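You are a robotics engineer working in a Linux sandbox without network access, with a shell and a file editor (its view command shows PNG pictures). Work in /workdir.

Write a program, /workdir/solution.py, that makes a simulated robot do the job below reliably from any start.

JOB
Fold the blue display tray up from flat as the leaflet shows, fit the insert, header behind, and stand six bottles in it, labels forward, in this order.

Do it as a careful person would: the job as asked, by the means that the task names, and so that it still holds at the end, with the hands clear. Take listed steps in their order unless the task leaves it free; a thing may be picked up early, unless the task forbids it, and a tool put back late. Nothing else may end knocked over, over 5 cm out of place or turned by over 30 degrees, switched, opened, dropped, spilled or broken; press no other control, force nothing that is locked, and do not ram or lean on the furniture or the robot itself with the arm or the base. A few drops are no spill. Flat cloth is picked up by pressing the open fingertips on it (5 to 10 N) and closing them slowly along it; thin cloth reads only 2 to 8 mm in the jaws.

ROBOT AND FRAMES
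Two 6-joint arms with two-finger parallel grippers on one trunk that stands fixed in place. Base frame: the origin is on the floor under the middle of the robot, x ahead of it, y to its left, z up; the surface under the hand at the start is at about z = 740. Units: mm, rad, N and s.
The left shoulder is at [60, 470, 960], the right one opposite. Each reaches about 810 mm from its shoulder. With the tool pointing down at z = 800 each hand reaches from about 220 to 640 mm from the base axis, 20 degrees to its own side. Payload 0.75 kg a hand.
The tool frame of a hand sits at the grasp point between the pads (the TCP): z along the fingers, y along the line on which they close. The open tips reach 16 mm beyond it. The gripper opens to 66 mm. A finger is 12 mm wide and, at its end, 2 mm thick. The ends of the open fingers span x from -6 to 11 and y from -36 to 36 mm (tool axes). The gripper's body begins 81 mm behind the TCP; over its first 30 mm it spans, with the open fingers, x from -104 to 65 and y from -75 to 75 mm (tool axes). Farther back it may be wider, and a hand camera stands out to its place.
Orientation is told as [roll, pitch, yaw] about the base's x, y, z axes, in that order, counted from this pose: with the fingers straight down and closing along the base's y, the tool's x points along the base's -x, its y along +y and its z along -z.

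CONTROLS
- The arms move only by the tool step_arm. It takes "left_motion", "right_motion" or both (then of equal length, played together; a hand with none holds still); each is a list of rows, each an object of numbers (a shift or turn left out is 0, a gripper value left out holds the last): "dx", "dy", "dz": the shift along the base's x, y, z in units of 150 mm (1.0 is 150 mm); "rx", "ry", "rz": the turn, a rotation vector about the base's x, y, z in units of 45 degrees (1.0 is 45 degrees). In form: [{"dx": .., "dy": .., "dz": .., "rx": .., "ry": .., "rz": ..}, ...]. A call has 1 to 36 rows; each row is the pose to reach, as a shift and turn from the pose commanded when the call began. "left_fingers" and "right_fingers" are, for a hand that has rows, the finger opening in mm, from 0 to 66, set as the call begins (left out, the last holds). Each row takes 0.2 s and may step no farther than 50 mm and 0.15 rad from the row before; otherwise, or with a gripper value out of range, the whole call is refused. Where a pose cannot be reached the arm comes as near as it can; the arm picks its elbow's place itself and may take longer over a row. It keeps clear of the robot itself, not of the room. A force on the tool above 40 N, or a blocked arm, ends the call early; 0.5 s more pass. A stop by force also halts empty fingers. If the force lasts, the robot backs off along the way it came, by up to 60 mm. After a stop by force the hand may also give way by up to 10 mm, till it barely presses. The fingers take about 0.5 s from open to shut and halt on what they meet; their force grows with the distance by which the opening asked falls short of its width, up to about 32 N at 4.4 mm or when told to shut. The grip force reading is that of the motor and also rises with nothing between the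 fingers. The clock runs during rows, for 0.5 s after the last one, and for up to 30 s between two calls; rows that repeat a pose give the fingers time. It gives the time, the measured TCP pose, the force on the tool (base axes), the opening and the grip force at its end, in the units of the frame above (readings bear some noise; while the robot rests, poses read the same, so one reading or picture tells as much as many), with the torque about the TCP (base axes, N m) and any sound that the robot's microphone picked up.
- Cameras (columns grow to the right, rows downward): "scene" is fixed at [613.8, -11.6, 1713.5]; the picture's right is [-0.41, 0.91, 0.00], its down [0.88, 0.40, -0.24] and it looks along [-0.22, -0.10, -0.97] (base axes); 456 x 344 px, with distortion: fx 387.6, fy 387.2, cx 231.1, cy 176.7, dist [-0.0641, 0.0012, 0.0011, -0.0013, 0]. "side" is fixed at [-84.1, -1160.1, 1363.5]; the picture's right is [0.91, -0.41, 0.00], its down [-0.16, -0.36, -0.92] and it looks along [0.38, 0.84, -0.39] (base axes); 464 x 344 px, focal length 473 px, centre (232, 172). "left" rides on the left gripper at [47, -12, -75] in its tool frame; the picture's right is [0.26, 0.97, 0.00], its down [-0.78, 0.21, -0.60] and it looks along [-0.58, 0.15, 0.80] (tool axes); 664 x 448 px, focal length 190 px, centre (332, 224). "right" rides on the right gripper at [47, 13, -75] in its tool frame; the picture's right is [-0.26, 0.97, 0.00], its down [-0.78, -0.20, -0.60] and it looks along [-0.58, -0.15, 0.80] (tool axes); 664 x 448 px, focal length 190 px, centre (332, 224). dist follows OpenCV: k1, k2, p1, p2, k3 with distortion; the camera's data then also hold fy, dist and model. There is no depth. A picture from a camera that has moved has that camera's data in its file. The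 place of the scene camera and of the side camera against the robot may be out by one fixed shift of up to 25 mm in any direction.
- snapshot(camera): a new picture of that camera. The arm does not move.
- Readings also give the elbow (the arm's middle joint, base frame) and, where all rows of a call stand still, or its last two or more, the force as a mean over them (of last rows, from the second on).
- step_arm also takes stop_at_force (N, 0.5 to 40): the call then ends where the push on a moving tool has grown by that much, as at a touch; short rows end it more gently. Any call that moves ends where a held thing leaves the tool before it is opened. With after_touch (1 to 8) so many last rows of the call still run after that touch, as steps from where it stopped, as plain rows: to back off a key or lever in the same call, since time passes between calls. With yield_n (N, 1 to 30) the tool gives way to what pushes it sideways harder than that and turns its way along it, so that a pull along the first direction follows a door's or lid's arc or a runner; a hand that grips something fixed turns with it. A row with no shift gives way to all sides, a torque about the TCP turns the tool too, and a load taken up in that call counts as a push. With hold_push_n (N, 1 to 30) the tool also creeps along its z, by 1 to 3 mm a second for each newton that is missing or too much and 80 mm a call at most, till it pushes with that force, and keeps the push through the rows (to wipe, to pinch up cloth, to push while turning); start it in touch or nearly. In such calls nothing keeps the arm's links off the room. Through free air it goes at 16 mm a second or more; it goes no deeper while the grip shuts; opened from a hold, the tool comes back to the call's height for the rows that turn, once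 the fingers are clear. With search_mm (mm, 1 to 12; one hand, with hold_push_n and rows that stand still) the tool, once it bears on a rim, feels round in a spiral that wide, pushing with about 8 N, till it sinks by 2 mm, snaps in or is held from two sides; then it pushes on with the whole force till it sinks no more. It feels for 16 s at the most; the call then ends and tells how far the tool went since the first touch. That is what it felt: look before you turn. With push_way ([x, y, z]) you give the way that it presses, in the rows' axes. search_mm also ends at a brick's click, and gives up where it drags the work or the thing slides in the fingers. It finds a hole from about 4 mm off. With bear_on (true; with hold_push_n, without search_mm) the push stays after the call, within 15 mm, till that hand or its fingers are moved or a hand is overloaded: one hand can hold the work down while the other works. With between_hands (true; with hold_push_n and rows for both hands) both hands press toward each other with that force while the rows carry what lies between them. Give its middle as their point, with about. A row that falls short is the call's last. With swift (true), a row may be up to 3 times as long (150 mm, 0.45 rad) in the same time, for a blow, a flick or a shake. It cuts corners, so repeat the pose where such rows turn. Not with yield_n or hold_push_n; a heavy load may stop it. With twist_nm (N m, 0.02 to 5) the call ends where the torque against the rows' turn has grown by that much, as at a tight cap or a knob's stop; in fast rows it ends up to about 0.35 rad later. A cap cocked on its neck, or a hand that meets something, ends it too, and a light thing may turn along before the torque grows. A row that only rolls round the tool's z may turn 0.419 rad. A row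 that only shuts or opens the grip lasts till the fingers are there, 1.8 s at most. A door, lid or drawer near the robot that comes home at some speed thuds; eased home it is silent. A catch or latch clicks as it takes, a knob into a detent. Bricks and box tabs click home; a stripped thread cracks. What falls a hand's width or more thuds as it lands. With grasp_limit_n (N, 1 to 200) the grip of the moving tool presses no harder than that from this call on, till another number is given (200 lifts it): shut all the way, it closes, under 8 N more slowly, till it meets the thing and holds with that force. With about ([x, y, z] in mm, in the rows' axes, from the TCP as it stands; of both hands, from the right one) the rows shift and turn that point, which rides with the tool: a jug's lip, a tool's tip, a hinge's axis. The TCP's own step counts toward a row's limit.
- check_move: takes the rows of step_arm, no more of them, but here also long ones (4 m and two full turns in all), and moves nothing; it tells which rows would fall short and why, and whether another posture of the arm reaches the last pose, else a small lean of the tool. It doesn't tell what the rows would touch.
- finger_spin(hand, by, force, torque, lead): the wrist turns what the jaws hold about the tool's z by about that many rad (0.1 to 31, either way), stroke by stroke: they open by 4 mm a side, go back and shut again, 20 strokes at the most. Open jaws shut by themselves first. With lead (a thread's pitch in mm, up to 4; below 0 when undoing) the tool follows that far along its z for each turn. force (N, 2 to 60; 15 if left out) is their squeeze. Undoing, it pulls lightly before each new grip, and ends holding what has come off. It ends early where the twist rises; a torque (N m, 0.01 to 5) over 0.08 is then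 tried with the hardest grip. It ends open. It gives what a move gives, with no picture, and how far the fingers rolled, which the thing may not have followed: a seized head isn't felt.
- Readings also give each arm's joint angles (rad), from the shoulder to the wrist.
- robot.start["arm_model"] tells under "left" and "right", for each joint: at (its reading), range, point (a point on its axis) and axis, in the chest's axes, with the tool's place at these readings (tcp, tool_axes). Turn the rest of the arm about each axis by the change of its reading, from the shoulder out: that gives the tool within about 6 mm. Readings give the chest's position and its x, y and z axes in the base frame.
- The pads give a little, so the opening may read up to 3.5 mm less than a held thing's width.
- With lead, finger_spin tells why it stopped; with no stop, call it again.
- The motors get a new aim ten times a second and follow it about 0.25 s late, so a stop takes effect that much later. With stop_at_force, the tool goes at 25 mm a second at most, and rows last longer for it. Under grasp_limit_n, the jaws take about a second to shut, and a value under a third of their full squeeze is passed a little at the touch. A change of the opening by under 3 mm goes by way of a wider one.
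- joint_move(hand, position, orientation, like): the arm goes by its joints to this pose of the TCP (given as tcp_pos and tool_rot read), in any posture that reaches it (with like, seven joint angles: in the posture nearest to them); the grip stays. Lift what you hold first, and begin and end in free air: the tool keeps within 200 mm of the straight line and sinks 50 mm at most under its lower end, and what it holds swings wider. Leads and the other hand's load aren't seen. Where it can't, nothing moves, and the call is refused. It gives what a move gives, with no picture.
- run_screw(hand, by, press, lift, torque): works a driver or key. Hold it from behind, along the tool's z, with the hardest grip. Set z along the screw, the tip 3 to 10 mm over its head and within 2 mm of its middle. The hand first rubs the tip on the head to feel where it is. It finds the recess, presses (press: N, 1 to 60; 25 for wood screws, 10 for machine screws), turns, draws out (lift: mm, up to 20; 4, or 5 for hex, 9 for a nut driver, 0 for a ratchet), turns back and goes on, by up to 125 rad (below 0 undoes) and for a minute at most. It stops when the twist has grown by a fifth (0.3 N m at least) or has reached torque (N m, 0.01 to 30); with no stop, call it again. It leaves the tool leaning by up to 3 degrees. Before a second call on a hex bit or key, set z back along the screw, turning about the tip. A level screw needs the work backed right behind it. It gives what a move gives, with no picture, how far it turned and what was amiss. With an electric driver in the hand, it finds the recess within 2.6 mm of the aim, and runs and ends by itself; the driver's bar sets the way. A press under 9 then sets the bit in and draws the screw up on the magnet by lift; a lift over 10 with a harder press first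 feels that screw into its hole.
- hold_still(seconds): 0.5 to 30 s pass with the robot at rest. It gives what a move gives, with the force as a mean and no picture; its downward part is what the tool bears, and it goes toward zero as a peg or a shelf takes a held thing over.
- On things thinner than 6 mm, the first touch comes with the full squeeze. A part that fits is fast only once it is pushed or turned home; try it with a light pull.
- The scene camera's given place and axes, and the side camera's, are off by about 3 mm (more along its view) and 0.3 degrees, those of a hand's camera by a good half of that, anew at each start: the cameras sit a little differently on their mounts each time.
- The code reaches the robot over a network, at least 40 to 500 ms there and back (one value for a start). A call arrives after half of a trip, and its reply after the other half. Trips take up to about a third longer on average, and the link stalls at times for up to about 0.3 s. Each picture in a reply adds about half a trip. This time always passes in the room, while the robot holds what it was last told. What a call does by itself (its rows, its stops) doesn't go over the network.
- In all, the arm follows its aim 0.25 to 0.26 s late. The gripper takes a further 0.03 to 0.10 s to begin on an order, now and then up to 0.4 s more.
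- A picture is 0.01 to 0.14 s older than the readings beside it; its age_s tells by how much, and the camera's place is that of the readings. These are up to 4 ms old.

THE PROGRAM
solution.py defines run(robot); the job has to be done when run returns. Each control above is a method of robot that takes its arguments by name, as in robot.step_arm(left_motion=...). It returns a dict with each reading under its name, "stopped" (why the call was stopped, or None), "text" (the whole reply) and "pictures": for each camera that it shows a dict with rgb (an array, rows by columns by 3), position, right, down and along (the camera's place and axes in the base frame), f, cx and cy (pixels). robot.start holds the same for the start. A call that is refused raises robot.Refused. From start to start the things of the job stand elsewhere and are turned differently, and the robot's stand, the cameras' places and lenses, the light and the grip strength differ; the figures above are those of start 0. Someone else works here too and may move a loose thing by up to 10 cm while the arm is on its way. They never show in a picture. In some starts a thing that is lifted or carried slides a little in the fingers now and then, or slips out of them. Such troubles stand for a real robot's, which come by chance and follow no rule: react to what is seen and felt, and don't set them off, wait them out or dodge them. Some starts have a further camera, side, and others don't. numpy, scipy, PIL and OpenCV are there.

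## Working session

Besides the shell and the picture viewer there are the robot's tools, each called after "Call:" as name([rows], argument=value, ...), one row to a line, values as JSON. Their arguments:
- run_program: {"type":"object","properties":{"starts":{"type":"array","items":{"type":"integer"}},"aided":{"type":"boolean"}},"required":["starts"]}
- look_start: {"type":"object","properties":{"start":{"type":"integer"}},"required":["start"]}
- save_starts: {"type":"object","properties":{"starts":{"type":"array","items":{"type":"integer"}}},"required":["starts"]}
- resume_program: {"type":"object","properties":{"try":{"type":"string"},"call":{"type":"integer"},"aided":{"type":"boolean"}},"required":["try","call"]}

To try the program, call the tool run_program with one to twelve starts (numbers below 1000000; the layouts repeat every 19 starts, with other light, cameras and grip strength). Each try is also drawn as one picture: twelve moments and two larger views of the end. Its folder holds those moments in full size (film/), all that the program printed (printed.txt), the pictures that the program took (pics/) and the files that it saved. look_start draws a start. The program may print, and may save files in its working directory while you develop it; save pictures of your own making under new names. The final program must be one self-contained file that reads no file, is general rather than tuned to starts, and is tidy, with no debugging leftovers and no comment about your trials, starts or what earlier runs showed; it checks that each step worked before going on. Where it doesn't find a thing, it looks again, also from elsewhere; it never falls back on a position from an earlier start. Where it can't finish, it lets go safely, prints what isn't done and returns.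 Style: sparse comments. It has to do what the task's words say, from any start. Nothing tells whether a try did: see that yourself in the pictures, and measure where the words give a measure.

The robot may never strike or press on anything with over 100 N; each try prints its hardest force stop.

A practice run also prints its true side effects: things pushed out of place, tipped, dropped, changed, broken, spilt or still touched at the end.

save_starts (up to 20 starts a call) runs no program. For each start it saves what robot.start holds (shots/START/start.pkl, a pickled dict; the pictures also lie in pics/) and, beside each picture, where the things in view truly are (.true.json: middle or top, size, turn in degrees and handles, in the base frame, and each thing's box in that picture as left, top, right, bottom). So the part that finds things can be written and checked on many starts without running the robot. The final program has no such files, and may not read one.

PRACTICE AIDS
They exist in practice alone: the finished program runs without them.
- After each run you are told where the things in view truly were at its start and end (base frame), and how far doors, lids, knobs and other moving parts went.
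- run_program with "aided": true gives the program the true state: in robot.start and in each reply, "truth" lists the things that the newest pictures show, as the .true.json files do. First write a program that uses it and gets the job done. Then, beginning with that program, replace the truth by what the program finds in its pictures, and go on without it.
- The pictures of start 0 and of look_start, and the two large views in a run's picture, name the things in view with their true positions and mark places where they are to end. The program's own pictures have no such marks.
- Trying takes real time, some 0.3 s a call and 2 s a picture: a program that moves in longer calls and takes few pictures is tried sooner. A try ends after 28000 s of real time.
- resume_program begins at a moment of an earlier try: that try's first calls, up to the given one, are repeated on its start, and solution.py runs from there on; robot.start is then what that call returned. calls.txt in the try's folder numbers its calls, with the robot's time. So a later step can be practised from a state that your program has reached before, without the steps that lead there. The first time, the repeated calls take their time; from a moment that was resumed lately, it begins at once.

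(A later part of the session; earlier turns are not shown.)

```bash
cd /workdir; cat src/e_rig.py src/g_bottles.py
```

```text
# ---------------------------------------------------------------- moving

def tool(yaw=0.0, lean=0.0, toward=None):
    """Fingers down and closing along yaw + 90 degrees, then leaned so that they point toward a heading."""
    toward = yaw if toward is None else toward
    return expm(lean * vec(np.sin(toward), -np.cos(toward), 0)) @ rz(yaw) @ DOWN


def tool_yaw(R):
    return np.arctan2(-R[0, 1], R[1, 1])


def above(pose, height):
    return pose[0] + UP * height, pose[1]


class Rig:
    def __init__(self, robot):
        self.robot = robot
        self.left, self.right = self.hands = [Hand(robot, "left"), Hand(robot, "right")]
        self.clicks = 0

    def move(self, hand, *poses, fingers=None, step=30.0, turn=0.11, rest=1, learn=False, **options):
        """Moves a hand along straight lines through the poses."""
        goals, commands = hand.plan(poses, step, turn), [hand.command]
        for goal in goals + goals[-1:] * rest:
            command = hand.lead(goal)
            commands += between(commands[-1], command, pieces(commands[-1], command, 48, 0.14))
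        if fingers is not None:
            options[hand.side + "_fingers"] = float(fingers)
        for first in range(1, len(commands), 36):
            try:
                reply = self.robot.step_arm(**{hand.side + "_motion": hand.rows(commands[first:first + 36])}, **options)
            except self.robot.Refused as refusal:
                hand.resync()
                hand.command = commands[first - 1]
                raise Failed(str(refusal))
            self.clicks += str(reply.get("heard")).count("click")
            for each in self.hands:
                each.read(reply)
                if reply["stopped"]:
                    each.resync()
            if reply["stopped"]:
                raise (Slipped if "left the tool" in reply["stopped"] else Failed)(reply["stopped"])
            if "out of reach" in reply["text"]:
                hand.resync()
                raise Failed(f"the {hand.side} arm fell short")
        if learn:
            hand.learn()

    def travel(self, hand, p, R, clear=0.0, load=(), **options):
        self.move(hand, *hand.route(p, R, clear, load), step=42, turn=0.13, learn=True, **options)

    def place(self, hand, p, R, tolerance=1.0, focus=TIP, **options):
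        """Goes to a pose in free air and corrects till it is there."""
        self.move(hand, (p, R), **options)
        for _ in range(4):
            hand.learn(focus)
            if np.linalg.norm(hand.point(focus) - p - R @ focus) < tolerance:
                break
            self.move(hand, (p, R), rest=0)

    def home(self, hand):
        self.travel(hand, vec(250, -560 * hand.sign, TABLE + 230), DOWN, 150, fingers=66, grasp_limit_n=200)

    def aside(self, hand):
        self.travel(hand, vec(330, -300 * hand.sign, TABLE + 190), DOWN, 150)

    def gaze(self, hand, target, distance, yaw=None, lean=0.0, toward=0.0, clear=140.0):
        """Takes a picture of a point; the hand leans outward as far as it needs to."""
        out = hand.bearing(target)
        yaw = out if yaw is None else yaw
        for more in np.arange(0, 1.1, 0.08):
            R = tool(0, more, out) @ DOWN @ tool(yaw, lean, toward)
            ray = R @ unit([-0.12, 0, 1])
            p = target - ray * distance - R @ hand.mount[0]
            p += ray * min((p[2] + HULL @ R[2]).min() - TABLE - clear, 0) / -ray[2]
            if hand.room((p, R)) > 0.06:
                self.travel(hand, p, R, clear, fingers=66, grasp_limit_n=200, rest=2)
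                return hand.look()
        raise Failed(f"the {hand.side} hand cannot look at {np.round(target)}")

    def scene(self):
        return View(self.robot.snapshot(camera="scene")["pictures"]["scene"])


# ---------------------------------------------------------------- handling bottles

ROW = [vec(x, y, TABLE + TALL / 2) for y in (440, 500) for x in range(298, 620, 62)]
CAP_GRIP = vec(4, 0, 7.5)


def apart(a, b):
    return np.linalg.norm((a - b)[:2])


def off_line(p, a, b):
    p, a, b = p[:2], a[:2], b[:2]
    return np.linalg.norm(p - a - (b - a) * np.clip((p - a) @ (b - a) / ((b - a) @ (b - a) + 1e-9), 0, 1))


class Grip:
    """How a bottle sits in the hand: the tool's lean when it is upright, and its middle in the tool's frame."""

    def __init__(self, lean, offset=None):
        self.lean = lean
        self.offset = CAP_GRIP - tool(0, lean)[2] * 41 if offset is None else offset
        self.foot = self.offset - tool(0, lean)[2] * TALL / 2

    def pose(self, p, yaw):
        R = tool(yaw, self.lean)
        return p - R @ self.offset, R


class Bottles:
    def __init__(self, rig):
        self.rig, self.hand = rig, rig.left
        self.loose, self.grip = [], None
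        self.empty, self.insert = [0, 3, 1, 4, 2, 5], None

    def confirmed(self, view, near=None, reach=130, **how):
        limits = {} if near is None else dict(xs=(near[0] - reach, near[0] + reach), ys=(near[1] - reach, near[1] + reach))
        fits = [fit_bottle(view, bottle) for _, bottle in spot_bottles(view, **limits, **how)[:9]]
        return [middle(bottle) for bottle, misfit in fits if misfit < 0.17]

    def in_tray(self, p):
        return self.insert is not None and np.all(abs((p - self.insert[0]) @ self.insert[1])[:2] < (95, 62))

    def survey(self):
        """Looks from place after place till every bottle that is not in the tray has been found."""
        if len(self.loose) == len(self.empty):
            return
        self.rig.home(self.hand)
        spots = [middle(bottle)[:2] for _, bottle in spot_bottles(self.rig.scene())[:6] if not self.in_tray(middle(bottle))]
        self.loose, count = [], len(self.empty)
        for x, y in [np.median(spots or [(450, 200)], 0), (330, 200), (540, 200), (340, 420), (560, 420), (330, 0), (560, 30), (450, 300)]:
            for p in self.confirmed(self.rig.gaze(self.hand, vec(x, y, TABLE + 60), 300, 0.0)):
                if all(apart(p, other) > 28 for other in self.loose) and not self.in_tray(p):
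                    self.loose.append(p)
            log("survey", len(self.loose))
            if len(self.loose) >= count:
                return
        raise Failed(f"only {len(self.loose)} of {count} bottles were found")

    def hover(self, k, grip, yaw):
        """Looks at a bottle from just over its cap and renews its place."""
        rig, hand = self.rig, self.hand
        rig.travel(hand, *above(grip.pose(self.loose[k], yaw), 32), 106, fingers=46, grasp_limit_n=200, rest=2)
        view = hand.look()
        found = [p for p in self.confirmed(view, self.loose[k], 30) if apart(p, self.loose[k]) < 22]
        if not found:
            raise Failed("a bottle is not where it was")
        log("hover", found[0] - self.loose[k])
        self.loose[k] = found[0]
        return label_heading(view, standing(*found[0][:2]))

    def pick(self, k, grip, yaw):
        rig, hand = self.rig, self.hand
        pose = grip.pose(self.loose[k], yaw)
        rig.move(hand, above(pose, 22), above(pose, 10), learn=True, rest=0)
        rig.place(hand, *pose)
        rig.move(hand, pose, fingers=0, rest=3)
        log("picked", hand.width, hand.grip)
        if not 23 < hand.width < 30:
            raise Failed("the grip missed a bottle's cap")
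        self.grip = grip
        return self.loose.pop(k)

    def check_grip(self):
        """Finds in a picture how the bottle sits in the hand."""
        view, (p, R) = self.hand.look(), self.hand.pose()
        axis = R @ tool(0, self.grip.lean)[2]
        yaw = tool_yaw(R)
        start = dict(zip("xyz", p + R @ self.grip.offset), yaw=yaw, tilt=np.arctan2(axis @ rz(yaw)[:, 0], axis[2]))
        bottle, misfit = fit_bottle(view, start, ("x", "y", "z", "tilt"))
        axis = axes(bottle)[:, 2] @ R
        grip = Grip(np.arctan2(-axis[0], -axis[2]), (middle(bottle) - p) @ R)
        log("grip", "%.3f %.3f" % (misfit, grip.lean - self.grip.lean), grip.offset - self.grip.offset, grip.foot - self.grip.foot)
        if misfit > 0.3 or self.hand.width < 20:
            raise Failed("the bottle is not in the hand")
        self.grip = grip
        return view, bottle

    def carry(self, goal, yaws, height):
        """Takes the bottle, with its foot at that height, to over the goal; gives the yaw chosen."""
        hand, grip = self.hand, self.grip
        p, R = hand.aim()
        level = TABLE + TALL / 2 + height
        first = grip.pose(vec(*(p + R @ grip.offset)[:2], level), tool_yaw(R))
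        ways = [(hand.glide(first, grip.pose(vec(*goal[:2], level), yaw), grip.offset), yaw) for yaw in yaws]
        (_, poses), yaw = max(ways, key=lambda way: min(way[0][0], 0.2))
        self.rig.move(hand, *poses, step=24, learn=True)
        return yaw

    def release(self, pose):
        self.rig.move(self.hand, pose, fingers=38, rest=2)
        self.grip = None
        self.rig.move(self.hand, above(pose, 36), rest=2)

    def set_down(self):
        """Stands the bottle in the hand on a free place of the row."""
        hand = self.hand
        here = hand.point(self.grip.offset)
        free = [p for p in ROW if all(apart(p, other) > 56 for other in self.loose)]
        slot = min(free, key=lambda p: apart(p, here) + 1000 * (p[1] > 450) + 300 * self.blocked(here, p))
        now = tool_yaw(hand.aim()[1])
        yaw = self.carry(slot, (now, -1.2, -0.6, 0.0, -1.8, 1.2), 110 if self.blocked(here, slot) else 13)
        self.check_grip()
        pose = self.grip.pose(slot, yaw)
        self.rig.move(hand, above(pose, 6), learn=True)
        self.rig.move(hand, above(pose, -4), step=5)
        log("down", hand.lag())
        self.release(above(pose, hand.lag() - 4.5))
        found = [p for p in self.confirmed(hand.look(), slot, 30) if apart(p, slot) < 22]
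        if not found:
            raise Failed("a bottle did not stay standing")
        self.loose.append(found[0])

    def blocked(self, a, b):
        return any(off_line(p, a, b) < 47 for p in self.loose if apart(p, a) > 1)

    def easy_grip(self, k):
        """The most upright grip that the arm can take and that keeps the fingers off the neighbours."""
        hand, p, best = self.hand, self.loose[k], (-9, None, None)
        for lean in np.arange(0.15, 1.06, 0.1):
            for turn in (0, -0.4, 0.4, -0.8, 0.8, -1.3, 1.3):
                grip, yaw = Grip(lean), hand.bearing(p) + turn
                pose, across = grip.pose(p, yaw), rz(yaw)[:, 1] * 30
                gap = min([off_line(other, p - across, p + across) for other in self.loose if other is not p] + [30])
                score = 5 * min(hand.room(pose, above(pose, 45)), 0.1) + gap / 30 - 0.5 * lean - 0.02 * abs(turn)
                best = max(best, (score, grip, yaw), key=lambda option: option[0])
        return best[1:]

    def clear_away(self):
        """Moves the bottles out of the room that the folding needs."""
        self.survey()
        while any(p[1] < 385 for p in self.loose):
            k = max((k for k, p in enumerate(self.loose) if p[1] < 385), key=lambda k: self.loose[k][1])
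            grip, yaw = self.easy_grip(k)
            self.hover(k, grip, yaw)
            self.pick(k, grip, yaw)
            self.set_down()

    def pick_by_label(self, k):
        """Picks a bottle up with its label toward the hand's camera; gives the yaw at which it then faces heading pi."""
        hand, grip, label = self.hand, Grip(0.2), None
        for yaw in (0.0, 1.35, 2.6, -1.35, -2.6):
            label = self.hover(k, grip, yaw)
            if label is not None:
                break
        else:
            raise Failed("a bottle's label was not found")
        for _ in range(3):
            off = min((0, 0.1, -0.1, 0.2, -0.2, 0.3, -0.3),
                      key=lambda off: abs(off) - 20 * min(hand.room(grip.pose(self.loose[k], label + np.pi + off)), 0.06))
            if abs(wrap(label + np.pi + off - yaw)) < 0.12:
                break
            yaw = label + np.pi + off
            label = self.hover(k, grip, yaw) or label
        self.pick(k, grip, yaw)
        return wrap(yaw - label - np.pi)

    def door(self, y):
        """A place just left of the tray."""
        return self.insert[0] + self.insert[1] @ vec(-150, y, 0)

    def stand_in(self):
        """Stands the nearest bottle in the next hole, its label away from the header."""
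        rig, hand, hole = self.rig, self.hand, HOLES[self.empty[0]]
        off = self.pick_by_label(min(range(len(self.loose)), key=lambda k: apart(self.loose[k], self.insert[0])))

        def seat(back=0):
            p, R = self.insert
            return p + R @ vec(hole[0] - back, hole[1], TALL / 2), heading(R) + np.pi / 2 + off

        p, yaw = seat(40)
        door = self.door(hole[1])
        self.carry(door, [yaw], 110 if self.blocked(hand.point(self.grip.offset), door) else 13)
        self.carry(p, [yaw], 60)
        for _ in range(4):
            view, bottle = self.check_grip()
            seen, rims = fit_insert(view, self.insert, (6, 6, 0.01, 1e-4, 1e-4, 0.02), holes=self.empty)
            label = label_heading(view, bottle)
            log("hole", self.empty[0], seen[0] - self.insert[0], "%.1f" % rims, label and "%.0f" % np.degrees(wrap(label - heading(seen[1]) + np.pi / 2)))
            if rims < 0.55:
                raise Failed("the insert is not where it was")
            self.insert = seen
            if label is not None:
                off = wrap(tool_yaw(hand.pose()[1]) - label - np.pi)
            pose = self.grip.pose(*seat())
            rig.move(hand, above(pose, 58), above(pose, DECK + 12), learn=True)
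            rig.place(hand, *above(pose, DECK + 4), 0.5, self.grip.foot)
            rig.move(hand, above(pose, DECK - 12), step=6)
            log("entered", "%.1f" % hand.lag(), (hand.point(self.grip.foot) - seat()[0])[:2])
            if hand.lag() < 7:
                rig.move(hand, above(pose, -3), step=8)
                log("seated", "%.1f" % hand.lag())
                self.release(above(pose, hand.lag() - 3.5))
                if not self.stands(hand.look(), seat()[0]):
                    raise Failed("a bottle does not stand in its hole")
                self.empty.pop(0)
                return
            rig.move(hand, above(pose, 58), above(self.grip.pose(*seat(40)), 58), learn=True)
        raise Failed("a bottle does not go into its hole")

    def stands(self, view, p):
        bottle, misfit = fit_bottle(view, standing(*p[:2], CARD))
        log("stands", middle(bottle) - p, "%.2f" % misfit)
        return misfit < 0.45 and apart(middle(bottle), p) < 7

    def put_back(self):
        """Stands a bottle that is still in the hand on the table."""
        hand = self.hand
        if self.grip and hand.width > 20:
            if self.insert and apart(hand.point(self.grip.offset), self.insert[0]) < 140:
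                self.carry(self.door(-10), [tool_yaw(hand.aim()[1])], 60)
            self.set_down()
```

```bash
cd /workdir; cat src/f_fold.py
```

```text
# ---------------------------------------------------------------- folding

PLACE, SQUARE = ["x", "y", "yaw"], -np.pi / 2
WALL_STATIONS = {1: (380.0, -85.0), -1: (420.0, -95.0)}
BEND_STATION, EAR_STATION, LAST_STATION = (380.0, -80.0), (380.0, -30.0), (350.0, 35.0)
TOE, OVERBEND = vec(9.2, 0, 16.15), rad(56)
FLAT, SPRUNG, SHUT = (0, 0, 0), (50, 55, 60), (90, 90, 90)


def end_creases(e, angles):
    return {f"{ENDS[e]} {name}": rad(a) for name, a in zip(("outer", "top", "inner"), angles)}


class Across:
    """A hand set with its fingers closing across a crease; u runs outward from the crease."""

    def __init__(self, hand, origin, out, R):
        self.hand, self.origin, self.out, self.R = hand, origin, out, R
        self.axis = np.cross(out, UP)
        self.inward, self.low = -np.sign(R[:, 1] @ out), np.sign(1e-6 - R[2, 0])

    def corner(self, finger, width):
        """The lowest corner of the inner (1) or outer (-1) finger's pad."""
        return vec(4 + 5.1 * self.low, finger * self.inward * width / 2, 16.15)

    def pose(self, finger, u, z, roll, width):
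        R = expm(self.axis * roll) @ self.R
        return self.origin + self.out * u + UP * z - R @ self.corner(finger, width), R

    def tip(self, finger):
        d = self.hand.point(self.corner(finger, self.hand.width)) - self.origin
        return vec(d @ self.out, d[2])


def spot_tray(view, tray):
    """The tray as far as it is folded, moved to where the view shows blue card, and the misfit."""
    match = Match([view], blue_card, tray_faces)
    X = grid((180, 760), (-560, 420), 6, TABLE)
    share = cv2.GaussianBlur(view.at(match.shown[0][0], X), (0, 0), 9)
    x, y, _ = X[np.unravel_index(share.argmax(), share.shape)]
    tries = [dict(tray, x=x + d * np.cos(yaw), y=y + d * np.sin(yaw), yaw=yaw) for yaw in np.arange(-3.0, 0, 0.2) for d in (-60, 0, 60)]
    tries = [match.refine(s, PLACE, (0.25, 0.5), 8) for s in sorted(tries, key=lambda s: match.cost(s, 0.25))[:3]]
    tray = match.refine(min(tries, key=match.misfit), PLACE, (1,))
    return dict(tray, yaw=tray["yaw"] % np.pi - np.pi), match.misfit(tray)


class Folder:
    def __init__(self, rig):
        self.rig, self.tray = rig, flat_tray(0.0, 0.0, 0.0)
        self.held, self.closing, self.locked = None, None, []

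    def find(self, hand=None):
        """Finds the tray anew from high up."""
        tray, _ = spot_tray(self.rig.scene(), self.tray)
        for x, y in ((tray["x"], tray["y"]), (420, -130), (420, 30), (420, -290)):
            looker = hand or self.rig.hands[int(y < 0)]
            tray, misfit = spot_tray(self.rig.gaze(looker, vec(x, y, TABLE), 340), self.tray)
            log("find", tell(tray), "%.4f" % misfit)
            if misfit < 0.12:
                self.tray = tray
                return
        raise Failed("the tray was not found")

    def overlook(self, hand, x=130, y=0, z=140):
        place = frame(self.tray)
        head = place.yaw + np.pi * (hand.sign > 0)
        pose = place.at(x * hand.sign, y, z), tool(head, 0.2, head)
        if hand.room(pose) < 0.03:
            return self.rig.gaze(hand, place.origin, 250)
        self.rig.travel(hand, *pose, 120, fingers=66, grasp_limit_n=200, rest=2)
        return hand.look()

    def fit(self, view, ranges):
        """Fits the tray's place and these creases, each searched over a range of degrees; tells whether that worked."""
        match, fits = Match([view], blue_card, tray_faces), []
        ends = [end_creases(self.closing, angles) for angles in (SHUT, SPRUNG, FLAT)] if self.closing else [{}]
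        for (dx, dy, spin), end in itertools.product(((0, 0, 0), (0, 40, 0), (0, -40, 0), (40, 0, 0.2), (-40, 0, -0.2)), ends):
            s = dict(self.tray, x=self.tray["x"] + dx, y=self.tray["y"] + dy, yaw=self.tray["yaw"] + spin, **end)
            free = PLACE + [name for name in end if end[name] < 1.5]
            s = match.refine(s, PLACE, (0.125, 0.25), 8)
            free += [name for name in ranges if name not in free]
            for _ in range(2):
                for name, (low, high) in ranges.items():
                    s = match.scan(s, name, rad(np.arange(low, high + 1, 2.5)))
                s = match.refine(s, free, (0.25, 0.5) if end else (0.5,))
            s = match.refine(s, free, (1,))
            fits.append((match.misfit(s), s))
            if fits[-1][0] < 0.006:
                break
        misfit, s = min(fits, key=lambda fit: fit[0])
        log("see", tell(s), "%.4f" % misfit)
        if misfit < 0.015:
            self.tray = s
        return misfit < 0.015

    def see(self, hand, ranges, **spot):
        if self.fit(self.overlook(hand, **spot), ranges):
            return
        if self.held is None:
            self.find()
        loose = {name: (0, 120) for name in CREASES if not name.startswith(tuple(self.locked))}
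        view = self.overlook(hand, **spot)
        if not (self.fit(view, ranges) or self.fit(view, loose)):
            raise Failed("the tray does not look as expected")

    def touch_down(self, hand, points, force, twist=0.0, lean=0.2):
        """Presses the closed fingertips on the first point; gives poses for all points, leaning as the reach needs."""
        def reaching(p):
            out, leans = hand.bearing(p), sorted(np.arange(0.2, 0.81, 0.1), key=lambda other: abs(other - lean))
            poses = [(p - R @ TOE, R) for R in (tool(out + twist, other, out) for other in leans)]
            return max(poses, key=lambda pose: min(hand.room(pose, above(pose, 70)), 0.08))

        poses = [reaching(p) for p in points]
        self.rig.travel(hand, *above(poses[0], 70), 130, fingers=0, grasp_limit_n=200)
        self.rig.move(hand, above(poses[0], 8), learn=True)
        self.rig.move(hand, poses[0], rest=0)
        hand.bear((0, 0, -force), TOE)
        self.rig.move(hand, poses[0], rest=0)
        return poses

    def pin(self, hand, x, force):
        """Holds the tray's floor down, with the hand's bulk turned away from the other hand."""
        self.rig.aside(self.rig.hands[hand.sign < 0])
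        self.touch_down(hand, [frame(self.tray).at(x * hand.sign, 0, CARD)], force, -1.5 * hand.sign, 0.49)

    def lift_off(self, hand):
        hand.bear()
        self.rig.move(hand, above(hand.aim(), 70), above(hand.aim(), 125))
        self.rig.aside(hand)

    def slide(self, hand, poses, force):
        """Slides the pressing fingertips along the poses, against friction, and makes up for their lag."""
        for p, R in poses:
            hand.bear(force * (0.6 * unit((p + R @ TOE - hand.point(TOE)) * (1, 1, 0)) - UP))
            self.rig.move(hand, (p, R), step=10, rest=0)
        self.rig.move(hand, (p + (p - hand.pose()[0]) * (1, 1, 0), R), step=10)
        log("slid", hand.pose()[0] - p, hand.force)
        hand.bear()
        self.rig.move(hand, (vec(*hand.pose()[0][:2], p[2]), R), rest=0)

    def drag(self, station):
        """Slides the tray over the table with the fingertips on its floor."""
        start = frame(self.tray).origin
        hand = self.rig.hands[int(start[1] < 0)]
        points = [vec(*p[:2], TABLE + CARD) for p in (start, station)]
        self.slide(hand, self.touch_down(hand, points, 12)[1:], 12)
        self.rig.move(hand, above(hand.aim(), 70))
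        self.tray.update(zip("xy", station))

    def turn(self):
        """Turns the tray square: one hand pins its floor, the other draws the far end flap round by its edge."""
        rig, place = self.rig, frame(self.tray)
        spin = SQUARE - place.yaw
        hand, pin = rig.hands if spin > 0 else rig.hands[::-1]
        pivot, start = place.at(25 * pin.sign, 0, 0), place.at(170 * hand.sign, 66, 0)
        points = [pivot + rz(a) @ (start - pivot) for a in np.linspace(0, spin + 0.045 * np.sign(spin), 2 + int(abs(spin) / 0.25))]
        self.pin(pin, 25, 8)
        self.slide(hand, self.touch_down(hand, points, 6)[1:], 6)
        self.lift_off(hand)
        self.lift_off(pin)
        self.tray.update(zip("xy", pivot + rz(spin) @ (place.origin - pivot)), yaw=SQUARE)

    def settled(self, station, slack):
        """Whether the tray lies square at a station; if not, it is moved nearer to that."""
        away, askew = apart(frame(self.tray).origin, vec(*station, 0)), 200 * abs(self.tray["yaw"] - SQUARE)
        if askew > slack and away < 45:
            self.turn()
        elif max(away, askew) > slack:
            self.drag(station)
        return max(away, askew) <= slack

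    def ease(self, hand, up):
        """Takes the push off, then opens and rises."""
        hand.bear()
        p, R = hand.aim()
        self.rig.move(hand, (p + UP * 3, R), rest=0)
        self.rig.move(hand, (p + UP * 5, R), (p + (UP - 0.4 * R[:, 2]) * up, R), fingers=66, grasp_limit_n=200)

    def pinch_up(self, s, flat):
        """Starts a wall's fold: one finger stands behind the crease, the other pinches the edge and rolls up.

        A quite flat wall is first raised a little by the other hand, so that its edge meets the pad."""
        rig, behind = self.rig, 15
        span = behind + WALL_HEIGHT
        lifter, helper = self.at_wall(rig.right, s, 72, 0.25), self.at_wall(rig.left, s, 76, 0.35)

        def at(a, roll, width, z=1.8):
            return a.pose(1, -behind, z + 2.4 * max(np.sin(roll), 0), roll, width)

        def land(a, roll, force, finger):
            p, R = at(a, roll, 66)
            rig.travel(a.hand, p - R[:, 2] * 70, R, 60, fingers=66, grasp_limit_n=200)
            rig.move(a.hand, at(a, roll, 66, 15), learn=True)
            rig.place(a.hand, *at(a, roll, 66, 5))
            rig.move(a.hand, at(a, roll, 66), rest=0)
            a.hand.bear((0, 0, -force), a.corner(finger, 66))
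            rig.move(a.hand, at(a, roll, 66), rest=0)

        def catch(a):
            land(a, -0.036, 5, -1)
            rig.move(a.hand, at(a, -0.036, span), fingers=span - 7, grasp_limit_n=9, rest=4)
            width = max(a.hand.width, span - 3)
            a.hand.bear((0, 0, -15), a.corner(1, width))
            rig.move(a.hand, at(a, -0.026, width), fingers=span - 10)
            rig.move(a.hand, at(a, 0.04, width), turn=0.04, rest=0)
            log("caught", a.tip(-1), a.hand.width)

        hand = lifter.hand
        land(lifter, 0, 19, 1)
        if flat:
            catch(helper)
        rig.move(hand, at(lifter, 0, span), fingers=span - 10, grasp_limit_n=10, rest=4)
        log("pinched", lifter.tip(-1), hand.width)
        if flat:
            self.ease(helper.hand, 40)
        width = hand.width

        def rolled(r):
            return at(lifter, r, width - span + behind * np.cos(r) + np.sqrt(WALL_HEIGHT ** 2 - (behind * np.sin(r)) ** 2))

        top = max((0.62, 0.55, 0.48, 0.41), key=lambda r: min(hand.room(rolled(r)), 0))
        rig.move(hand, *map(rolled, np.linspace(0.1, top, 6)), fingers=width - 16, rest=5)
        log("rolled", top, lifter.tip(-1), hand.width)
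        rig.move(hand, *map(rolled, np.linspace(top, 0.3, 4)[1:]), fingers=min(hand.width + 2, 66), rest=0)
        self.ease(hand, 50)
        if flat:
            rig.move(rig.left, (frame(self.tray).at(-210, 0, 140), rig.left.aim()[1]))

    def at_wall(self, hand, s, x, pitch):
        place = frame(self.tray)
        return Across(hand, place.at(x * hand.sign, WALL * s, 0), place.R[:, 1] * s,
                      expm(place.R[:, 1] * pitch * hand.sign) @ tool(place.yaw + np.pi))

    def wall_grip(self, s, roll):
        """The pose in which the right hand holds a wall that leans inward by roll."""
        return self.at_wall(self.rig.right, s, 75, 0.2).pose(0, -34 * np.sin(roll), 0.8 + 34 * np.cos(roll), roll, 0)

    def push_wall(self, s):
        """Pins the floor, pushes the wall up with one finger under its edge, and grips it."""
        rig, hand, angle = self.rig, self.rig.right, self.tray[SIDES[s]]
        a = self.at_wall(hand, s, 75, 0.2)

        def under(angle, roll, out=0):
            u, z = WALL_HEIGHT * np.cos(angle), 0.8 + WALL_HEIGHT * np.sin(angle)
            below = min(13, z - 2)
            return a.pose(-1, u + below * np.tan(roll) + out, z - below, roll, 26)

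        roll = max((-0.45, -0.35, -0.25), key=lambda r: min(hand.room(above(under(angle, r, 11), 45)), 0.03))
        self.pin(rig.left, 35, 12)
        rig.travel(hand, *above(under(angle, roll, 11), 45), 45, fingers=26, grasp_limit_n=200)
        rig.move(hand, above(under(angle, roll, 11), 6), learn=True)
        rig.place(hand, *under(angle, roll, 11))
        rig.move(hand, *[under(t, roll, -2) for t in np.linspace(angle, np.pi / 2 + roll, 7)], step=6)
        log("pushed", roll, a.tip(-1), brief(rig.robot.last)[-50:])
        rig.move(hand, self.wall_grip(s, roll), fingers=0, grasp_limit_n=20, rest=5)
        self.lift_off(rig.left)

    def take_wall(self, s):
        rig, hand = self.rig, self.rig.right
        p, R = self.wall_grip(s, max(self.tray[SIDES[s]] - np.pi / 2, -0.45))
        rig.travel(hand, p - R[:, 2] * 45, R, 60, fingers=40, grasp_limit_n=200)
        rig.move(hand, (p, R))
        rig.move(hand, (p, R), fingers=0, grasp_limit_n=25, rest=4)

    def bend_wall(self, s):
        """Bends the gripped wall well past upright, since it springs back, and slides the tray on."""
        rig, hand = self.rig, self.rig.right
        rig.move(hand, self.wall_grip(s, 0), turn=0.09, grasp_limit_n=200, fingers=0, rest=0)
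        self.move_to(BEND_STATION)
        rig.move(hand, self.wall_grip(s, 0), step=12, turn=0.05, rest=0)
        rig.move(hand, *[self.wall_grip(s, r) for r in np.linspace(0, OVERBEND, 6)[1:]], turn=0.09)
        rig.robot.hold_still(seconds=10)
        log("bent", hand.width, brief(rig.robot.last)[-50:])
        rig.move(hand, *[self.wall_grip(s, r) for r in np.linspace(OVERBEND, 0, 4)[1:]])
        self.tray[SIDES[s]] = rad(85)
        self.move_to(WALL_STATIONS[-1])
        rig.move(hand, self.wall_grip(s, 0), step=12, turn=0.05)
        rig.move(hand, self.wall_grip(s, 0), fingers=40, rest=0)
        rig.move(hand, above(self.wall_grip(s, 0), 50))

    def move_to(self, station):
        self.tray.update(x=station[0], y=station[1], yaw=SQUARE)

    def raise_wall(self, s):
        name = SIDES[s]
        for _ in range(14):
            self.see(self.rig.right, {name: (0, 110)}, y=-30 * s)
            angle = np.degrees(self.tray[name])
            if 78 < angle < 94:
                return
            if not self.settled(WALL_STATIONS[s], 30):
                continue
            if angle < 8:
                self.pinch_up(s, angle < 5)
            else:
                (self.push_wall if angle < 50 else self.take_wall)(s)
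                self.bend_wall(s)
        raise Failed(f"the {name} wall does not stand")

    def holding(self, hand, up=0.0):
        """The pose in which a hand holds the front wall."""
        place, head = frame(self.held), np.pi * (hand.sign > 0)
        lean = place.R @ rx(np.pi / 2 - self.held["front"])
        R = lean @ tool(head, 0.6, head)
        return place.at(42 * hand.sign, -WALL, 0.8) + lean[:, 2] * (26 + up) - R @ TIP, R

    def hold(self, hand, station):
        """Takes the tray by its front wall and slides it to a station."""
        rig = self.rig
        self.see(hand, {name: (70, 100) for name in SIDES.values()})
        if not self.settled(station, 120):
            raise Failed("the tray had moved")
        self.held = dict(self.tray)
        rig.travel(hand, *self.holding(hand, 55), 70, fingers=30, grasp_limit_n=200)
        rig.move(hand, self.holding(hand), learn=True)
        rig.move(hand, self.holding(hand), fingers=0, grasp_limit_n=20, rest=4)
        rig.move(hand, self.holding(hand), fingers=0, grasp_limit_n=200, rest=0)
        log("hold", hand.width)
        self.draw_to(hand, station)

    def draw_to(self, hand, station):
        for state in (self.held, self.tray):
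            state.update(x=station[0], y=station[1], yaw=SQUARE, front=rad(88))
        hand.bear()
        self.rig.move(hand, self.holding(hand), step=12, turn=0.05)
        self.press(hand, 5)

    def press(self, hand, force):
        hand.bear((0, 0, -force), TIP)
        self.rig.move(hand, self.holding(hand), rest=0)

    def let_go(self, hand):
        hand.bear()
        self.rig.move(hand, self.holding(hand, 1), rest=0)
        self.rig.move(hand, self.holding(hand, 1), fingers=24, grasp_limit_n=200, rest=0)
        self.rig.move(hand, self.holding(hand, 60), above(self.holding(hand, 60), 50))
        self.held = None

    def bend_ear(self, hand, s):
        """Pinches the ear from above and turns it about its crease."""
        rig, place, e = self.rig, frame(self.tray), hand.sign
        name = f"{ENDS[e]} {SIDES[s]} ear"
        lean = place.R @ rx(s * (min(self.tray[SIDES[s]], rad(87)) - np.pi / 2))

        def at(angle, up=0):
            spin = -e * s * angle
            R = lean @ tool(spin + np.pi * (e * s > 0))
            return place.at(EAR * e, WALL * s, 0.8) + lean @ (rz(spin) @ vec(36 * e, 0, 0) + UP * (24 + up)) - R @ TIP, R

        start, goal = self.tray[name], np.pi / 2 + OVERBEND
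        rig.travel(hand, *at(start, 50), 70, fingers=30, grasp_limit_n=200)
        rig.move(hand, at(start), learn=True)
        rig.move(hand, at(start), fingers=0, grasp_limit_n=20, rest=4)
        rig.move(hand, *map(at, np.linspace(start, goal, 12)[1:]))
        rig.robot.hold_still(seconds=8)
        log("ear", hand.width, np.degrees(logm(hand.pose()[1] @ hand.aim()[1].T)), hand.point() - hand.aim()[0] - hand.aim()[1] @ TIP)
        rig.move(hand, *map(at, np.linspace(goal, rad(85), 6)[1:]))
        rig.move(hand, at(rad(85)), at(rad(85), 50), fingers=24, grasp_limit_n=200)
        self.tray[name] = rad(85)

    def fold_ears(self, hand):
        names = {s: f"{ENDS[hand.sign]} {SIDES[s]} ear" for s in SIDES}
        for _ in range(4):
            self.see(hand, {"back": (70, 100), **dict.fromkeys(names.values(), (0, 120))}, x=110)
            if self.tray[f"{ENDS[hand.sign]} outer"] > 0.5:
                self.tray.update(dict.fromkeys(names.values(), rad(85)))
            open_ears = [s for s in SIDES if self.tray[names[s]] < rad(66)]
            if not open_ears:
                return
            for s in open_ears:
                self.bend_ear(hand, s)
        raise Failed("an ear does not stay folded")

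    def at_end(self, hand):
        place = frame(self.tray)
        out = place.R[:, 0] * hand.sign
        return Across(hand, place.at(0, -4, 0), out, expm(out * 0.1 * hand.sign) @ tool(place.yaw + np.pi / 2))

    def brush(self, hand, *poses, **options):
        """A move in which the card may spring out of the fingers."""
        for _ in range(3):
            with contextlib.suppress(Slipped):
                return self.rig.move(hand, *poses, **options)
            if self.held:
                self.press(self.rig.hands[hand.sign < 0], 9)
            poses = poses[-1:]

    def close_end(self, hand, holder):
        """Sweeps the end flap up and over the ears with one finger, while the other finger backs it."""
        rig, a, self.closing = self.rig, self.at_end(hand), hand.sign

        def inner(u, z, width):
            return a.pose(1, u, z, -0.75, width)

        rig.travel(hand, *inner(205, 60, 0), 70, fingers=0, grasp_limit_n=200)
        rig.move(hand, inner(205, 12, 0), learn=True)
        rig.place(hand, *inner(203, 4, 0))
        holder.bear()
        p, R = self.holding(holder, 10)
        rig.move(holder, (p, expm(a.axis * 0.05) @ R))
        rig.move(hand, inner(180, 4, 0), step=10, rest=0)
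        rig.move(hand, inner(176, 14, 0), rest=0)
        self.press(holder, 9)
        rig.move(hand, inner(168, 32, 0), inner(154, 50, 0), step=10, rest=0)
        self.brush(hand, inner(132, 66, 50), fingers=50)
        self.brush(hand, inner(110, 75, 50), inner(88, 77, 50), step=10)
        self.brush(hand, inner(70, 72, 50), a.pose(-1, 94, 28, -0.75, 50), step=10)
        for z, width, lean in ((27, 42, 0.5), (24, 36, 0.2)):
            self.brush(hand, a.pose(-1, 92.5, z, -lean, width), fingers=width, turn=0.07)
        self.squeeze_end(a)

    def squeeze_end(self, a):
        """Shuts the fingers on the end wall, which brings the tabs over their slots, and strokes it down."""
        hand = a.hand

        def at(z, width):
            return a.pose(-1, 92, z, 0, width)

        self.brush(hand, at(18, 26), fingers=26, turn=0.07)
        self.brush(hand, at(7, 20), fingers=20)
        self.brush(hand, at(7, 7), fingers=0, grasp_limit_n=200, rest=4)
        log("squeezed", a.tip(-1), hand.width)
        self.brush(hand, at(7, 7), fingers=0, grasp_limit_n=8, rest=4)
        for force in (9, 16):
            hand.bear((0, 0, -force), TIP)
            self.brush(hand, at(5, 7), rest=2)
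            log("stroked", a.tip(-1), hand.force, brief(self.rig.robot.last)[:60])
        hand.bear()
        self.brush(hand, at(5, 7), fingers=14, grasp_limit_n=200)
        self.brush(hand, at(6, 7), at(62, 7), fingers=24)
        self.tray.update(end_creases(hand.sign, SHUT))

    def is_shut(self, hand):
        return all(self.tray[name] > angle for name, angle in end_creases(hand.sign, (80, 70, 70)).items())

    def press_top(self, hand):
        """Presses on the end wall's top, one fingertip over each tab."""
        rig, place = self.rig, frame(self.tray)
        R = tool(place.yaw + np.pi * (hand.sign > 0))
        pose = place.at(88 * hand.sign, 0, 48.9) - R @ TIP, R
        rig.move(hand, above(pose, 25), above(pose, 8), fingers=60, learn=True)
        rig.place(hand, *above(pose, 4))
        for force in (6, 10, 14):
            hand.bear((0, 0, -force), TIP)
            rig.move(hand, pose, rest=2)
        log("top", "%.1f" % hand.lag(), hand.force, brief(rig.robot.last)[:60])
        hand.bear()
        rig.move(hand, above(pose, 8), above(pose, 60))

    def lock_end(self, hand):
        """Works the end wall home till both its tabs have clicked."""
        rig = self.rig
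        for again in range(6):
            self.see(hand, {})
            if not self.is_shut(hand):
                raise Failed(f"the {ENDS[hand.sign]} end sprang open")
            if rig.clicks >= 2 * len(self.locked) + 2:
                self.locked.append(ENDS[hand.sign])
                self.closing = None
                return
            if again % 2:
                a = self.at_end(hand)
                rig.travel(hand, *a.pose(-1, 97, 62, 0, 40), 60, fingers=40, grasp_limit_n=200)
                rig.move(hand, a.pose(-1, 96, 28, 0, 40))
                self.squeeze_end(a)
            else:
                self.press_top(hand)
        raise Failed(f"the {ENDS[hand.sign]} tabs did not click")
```

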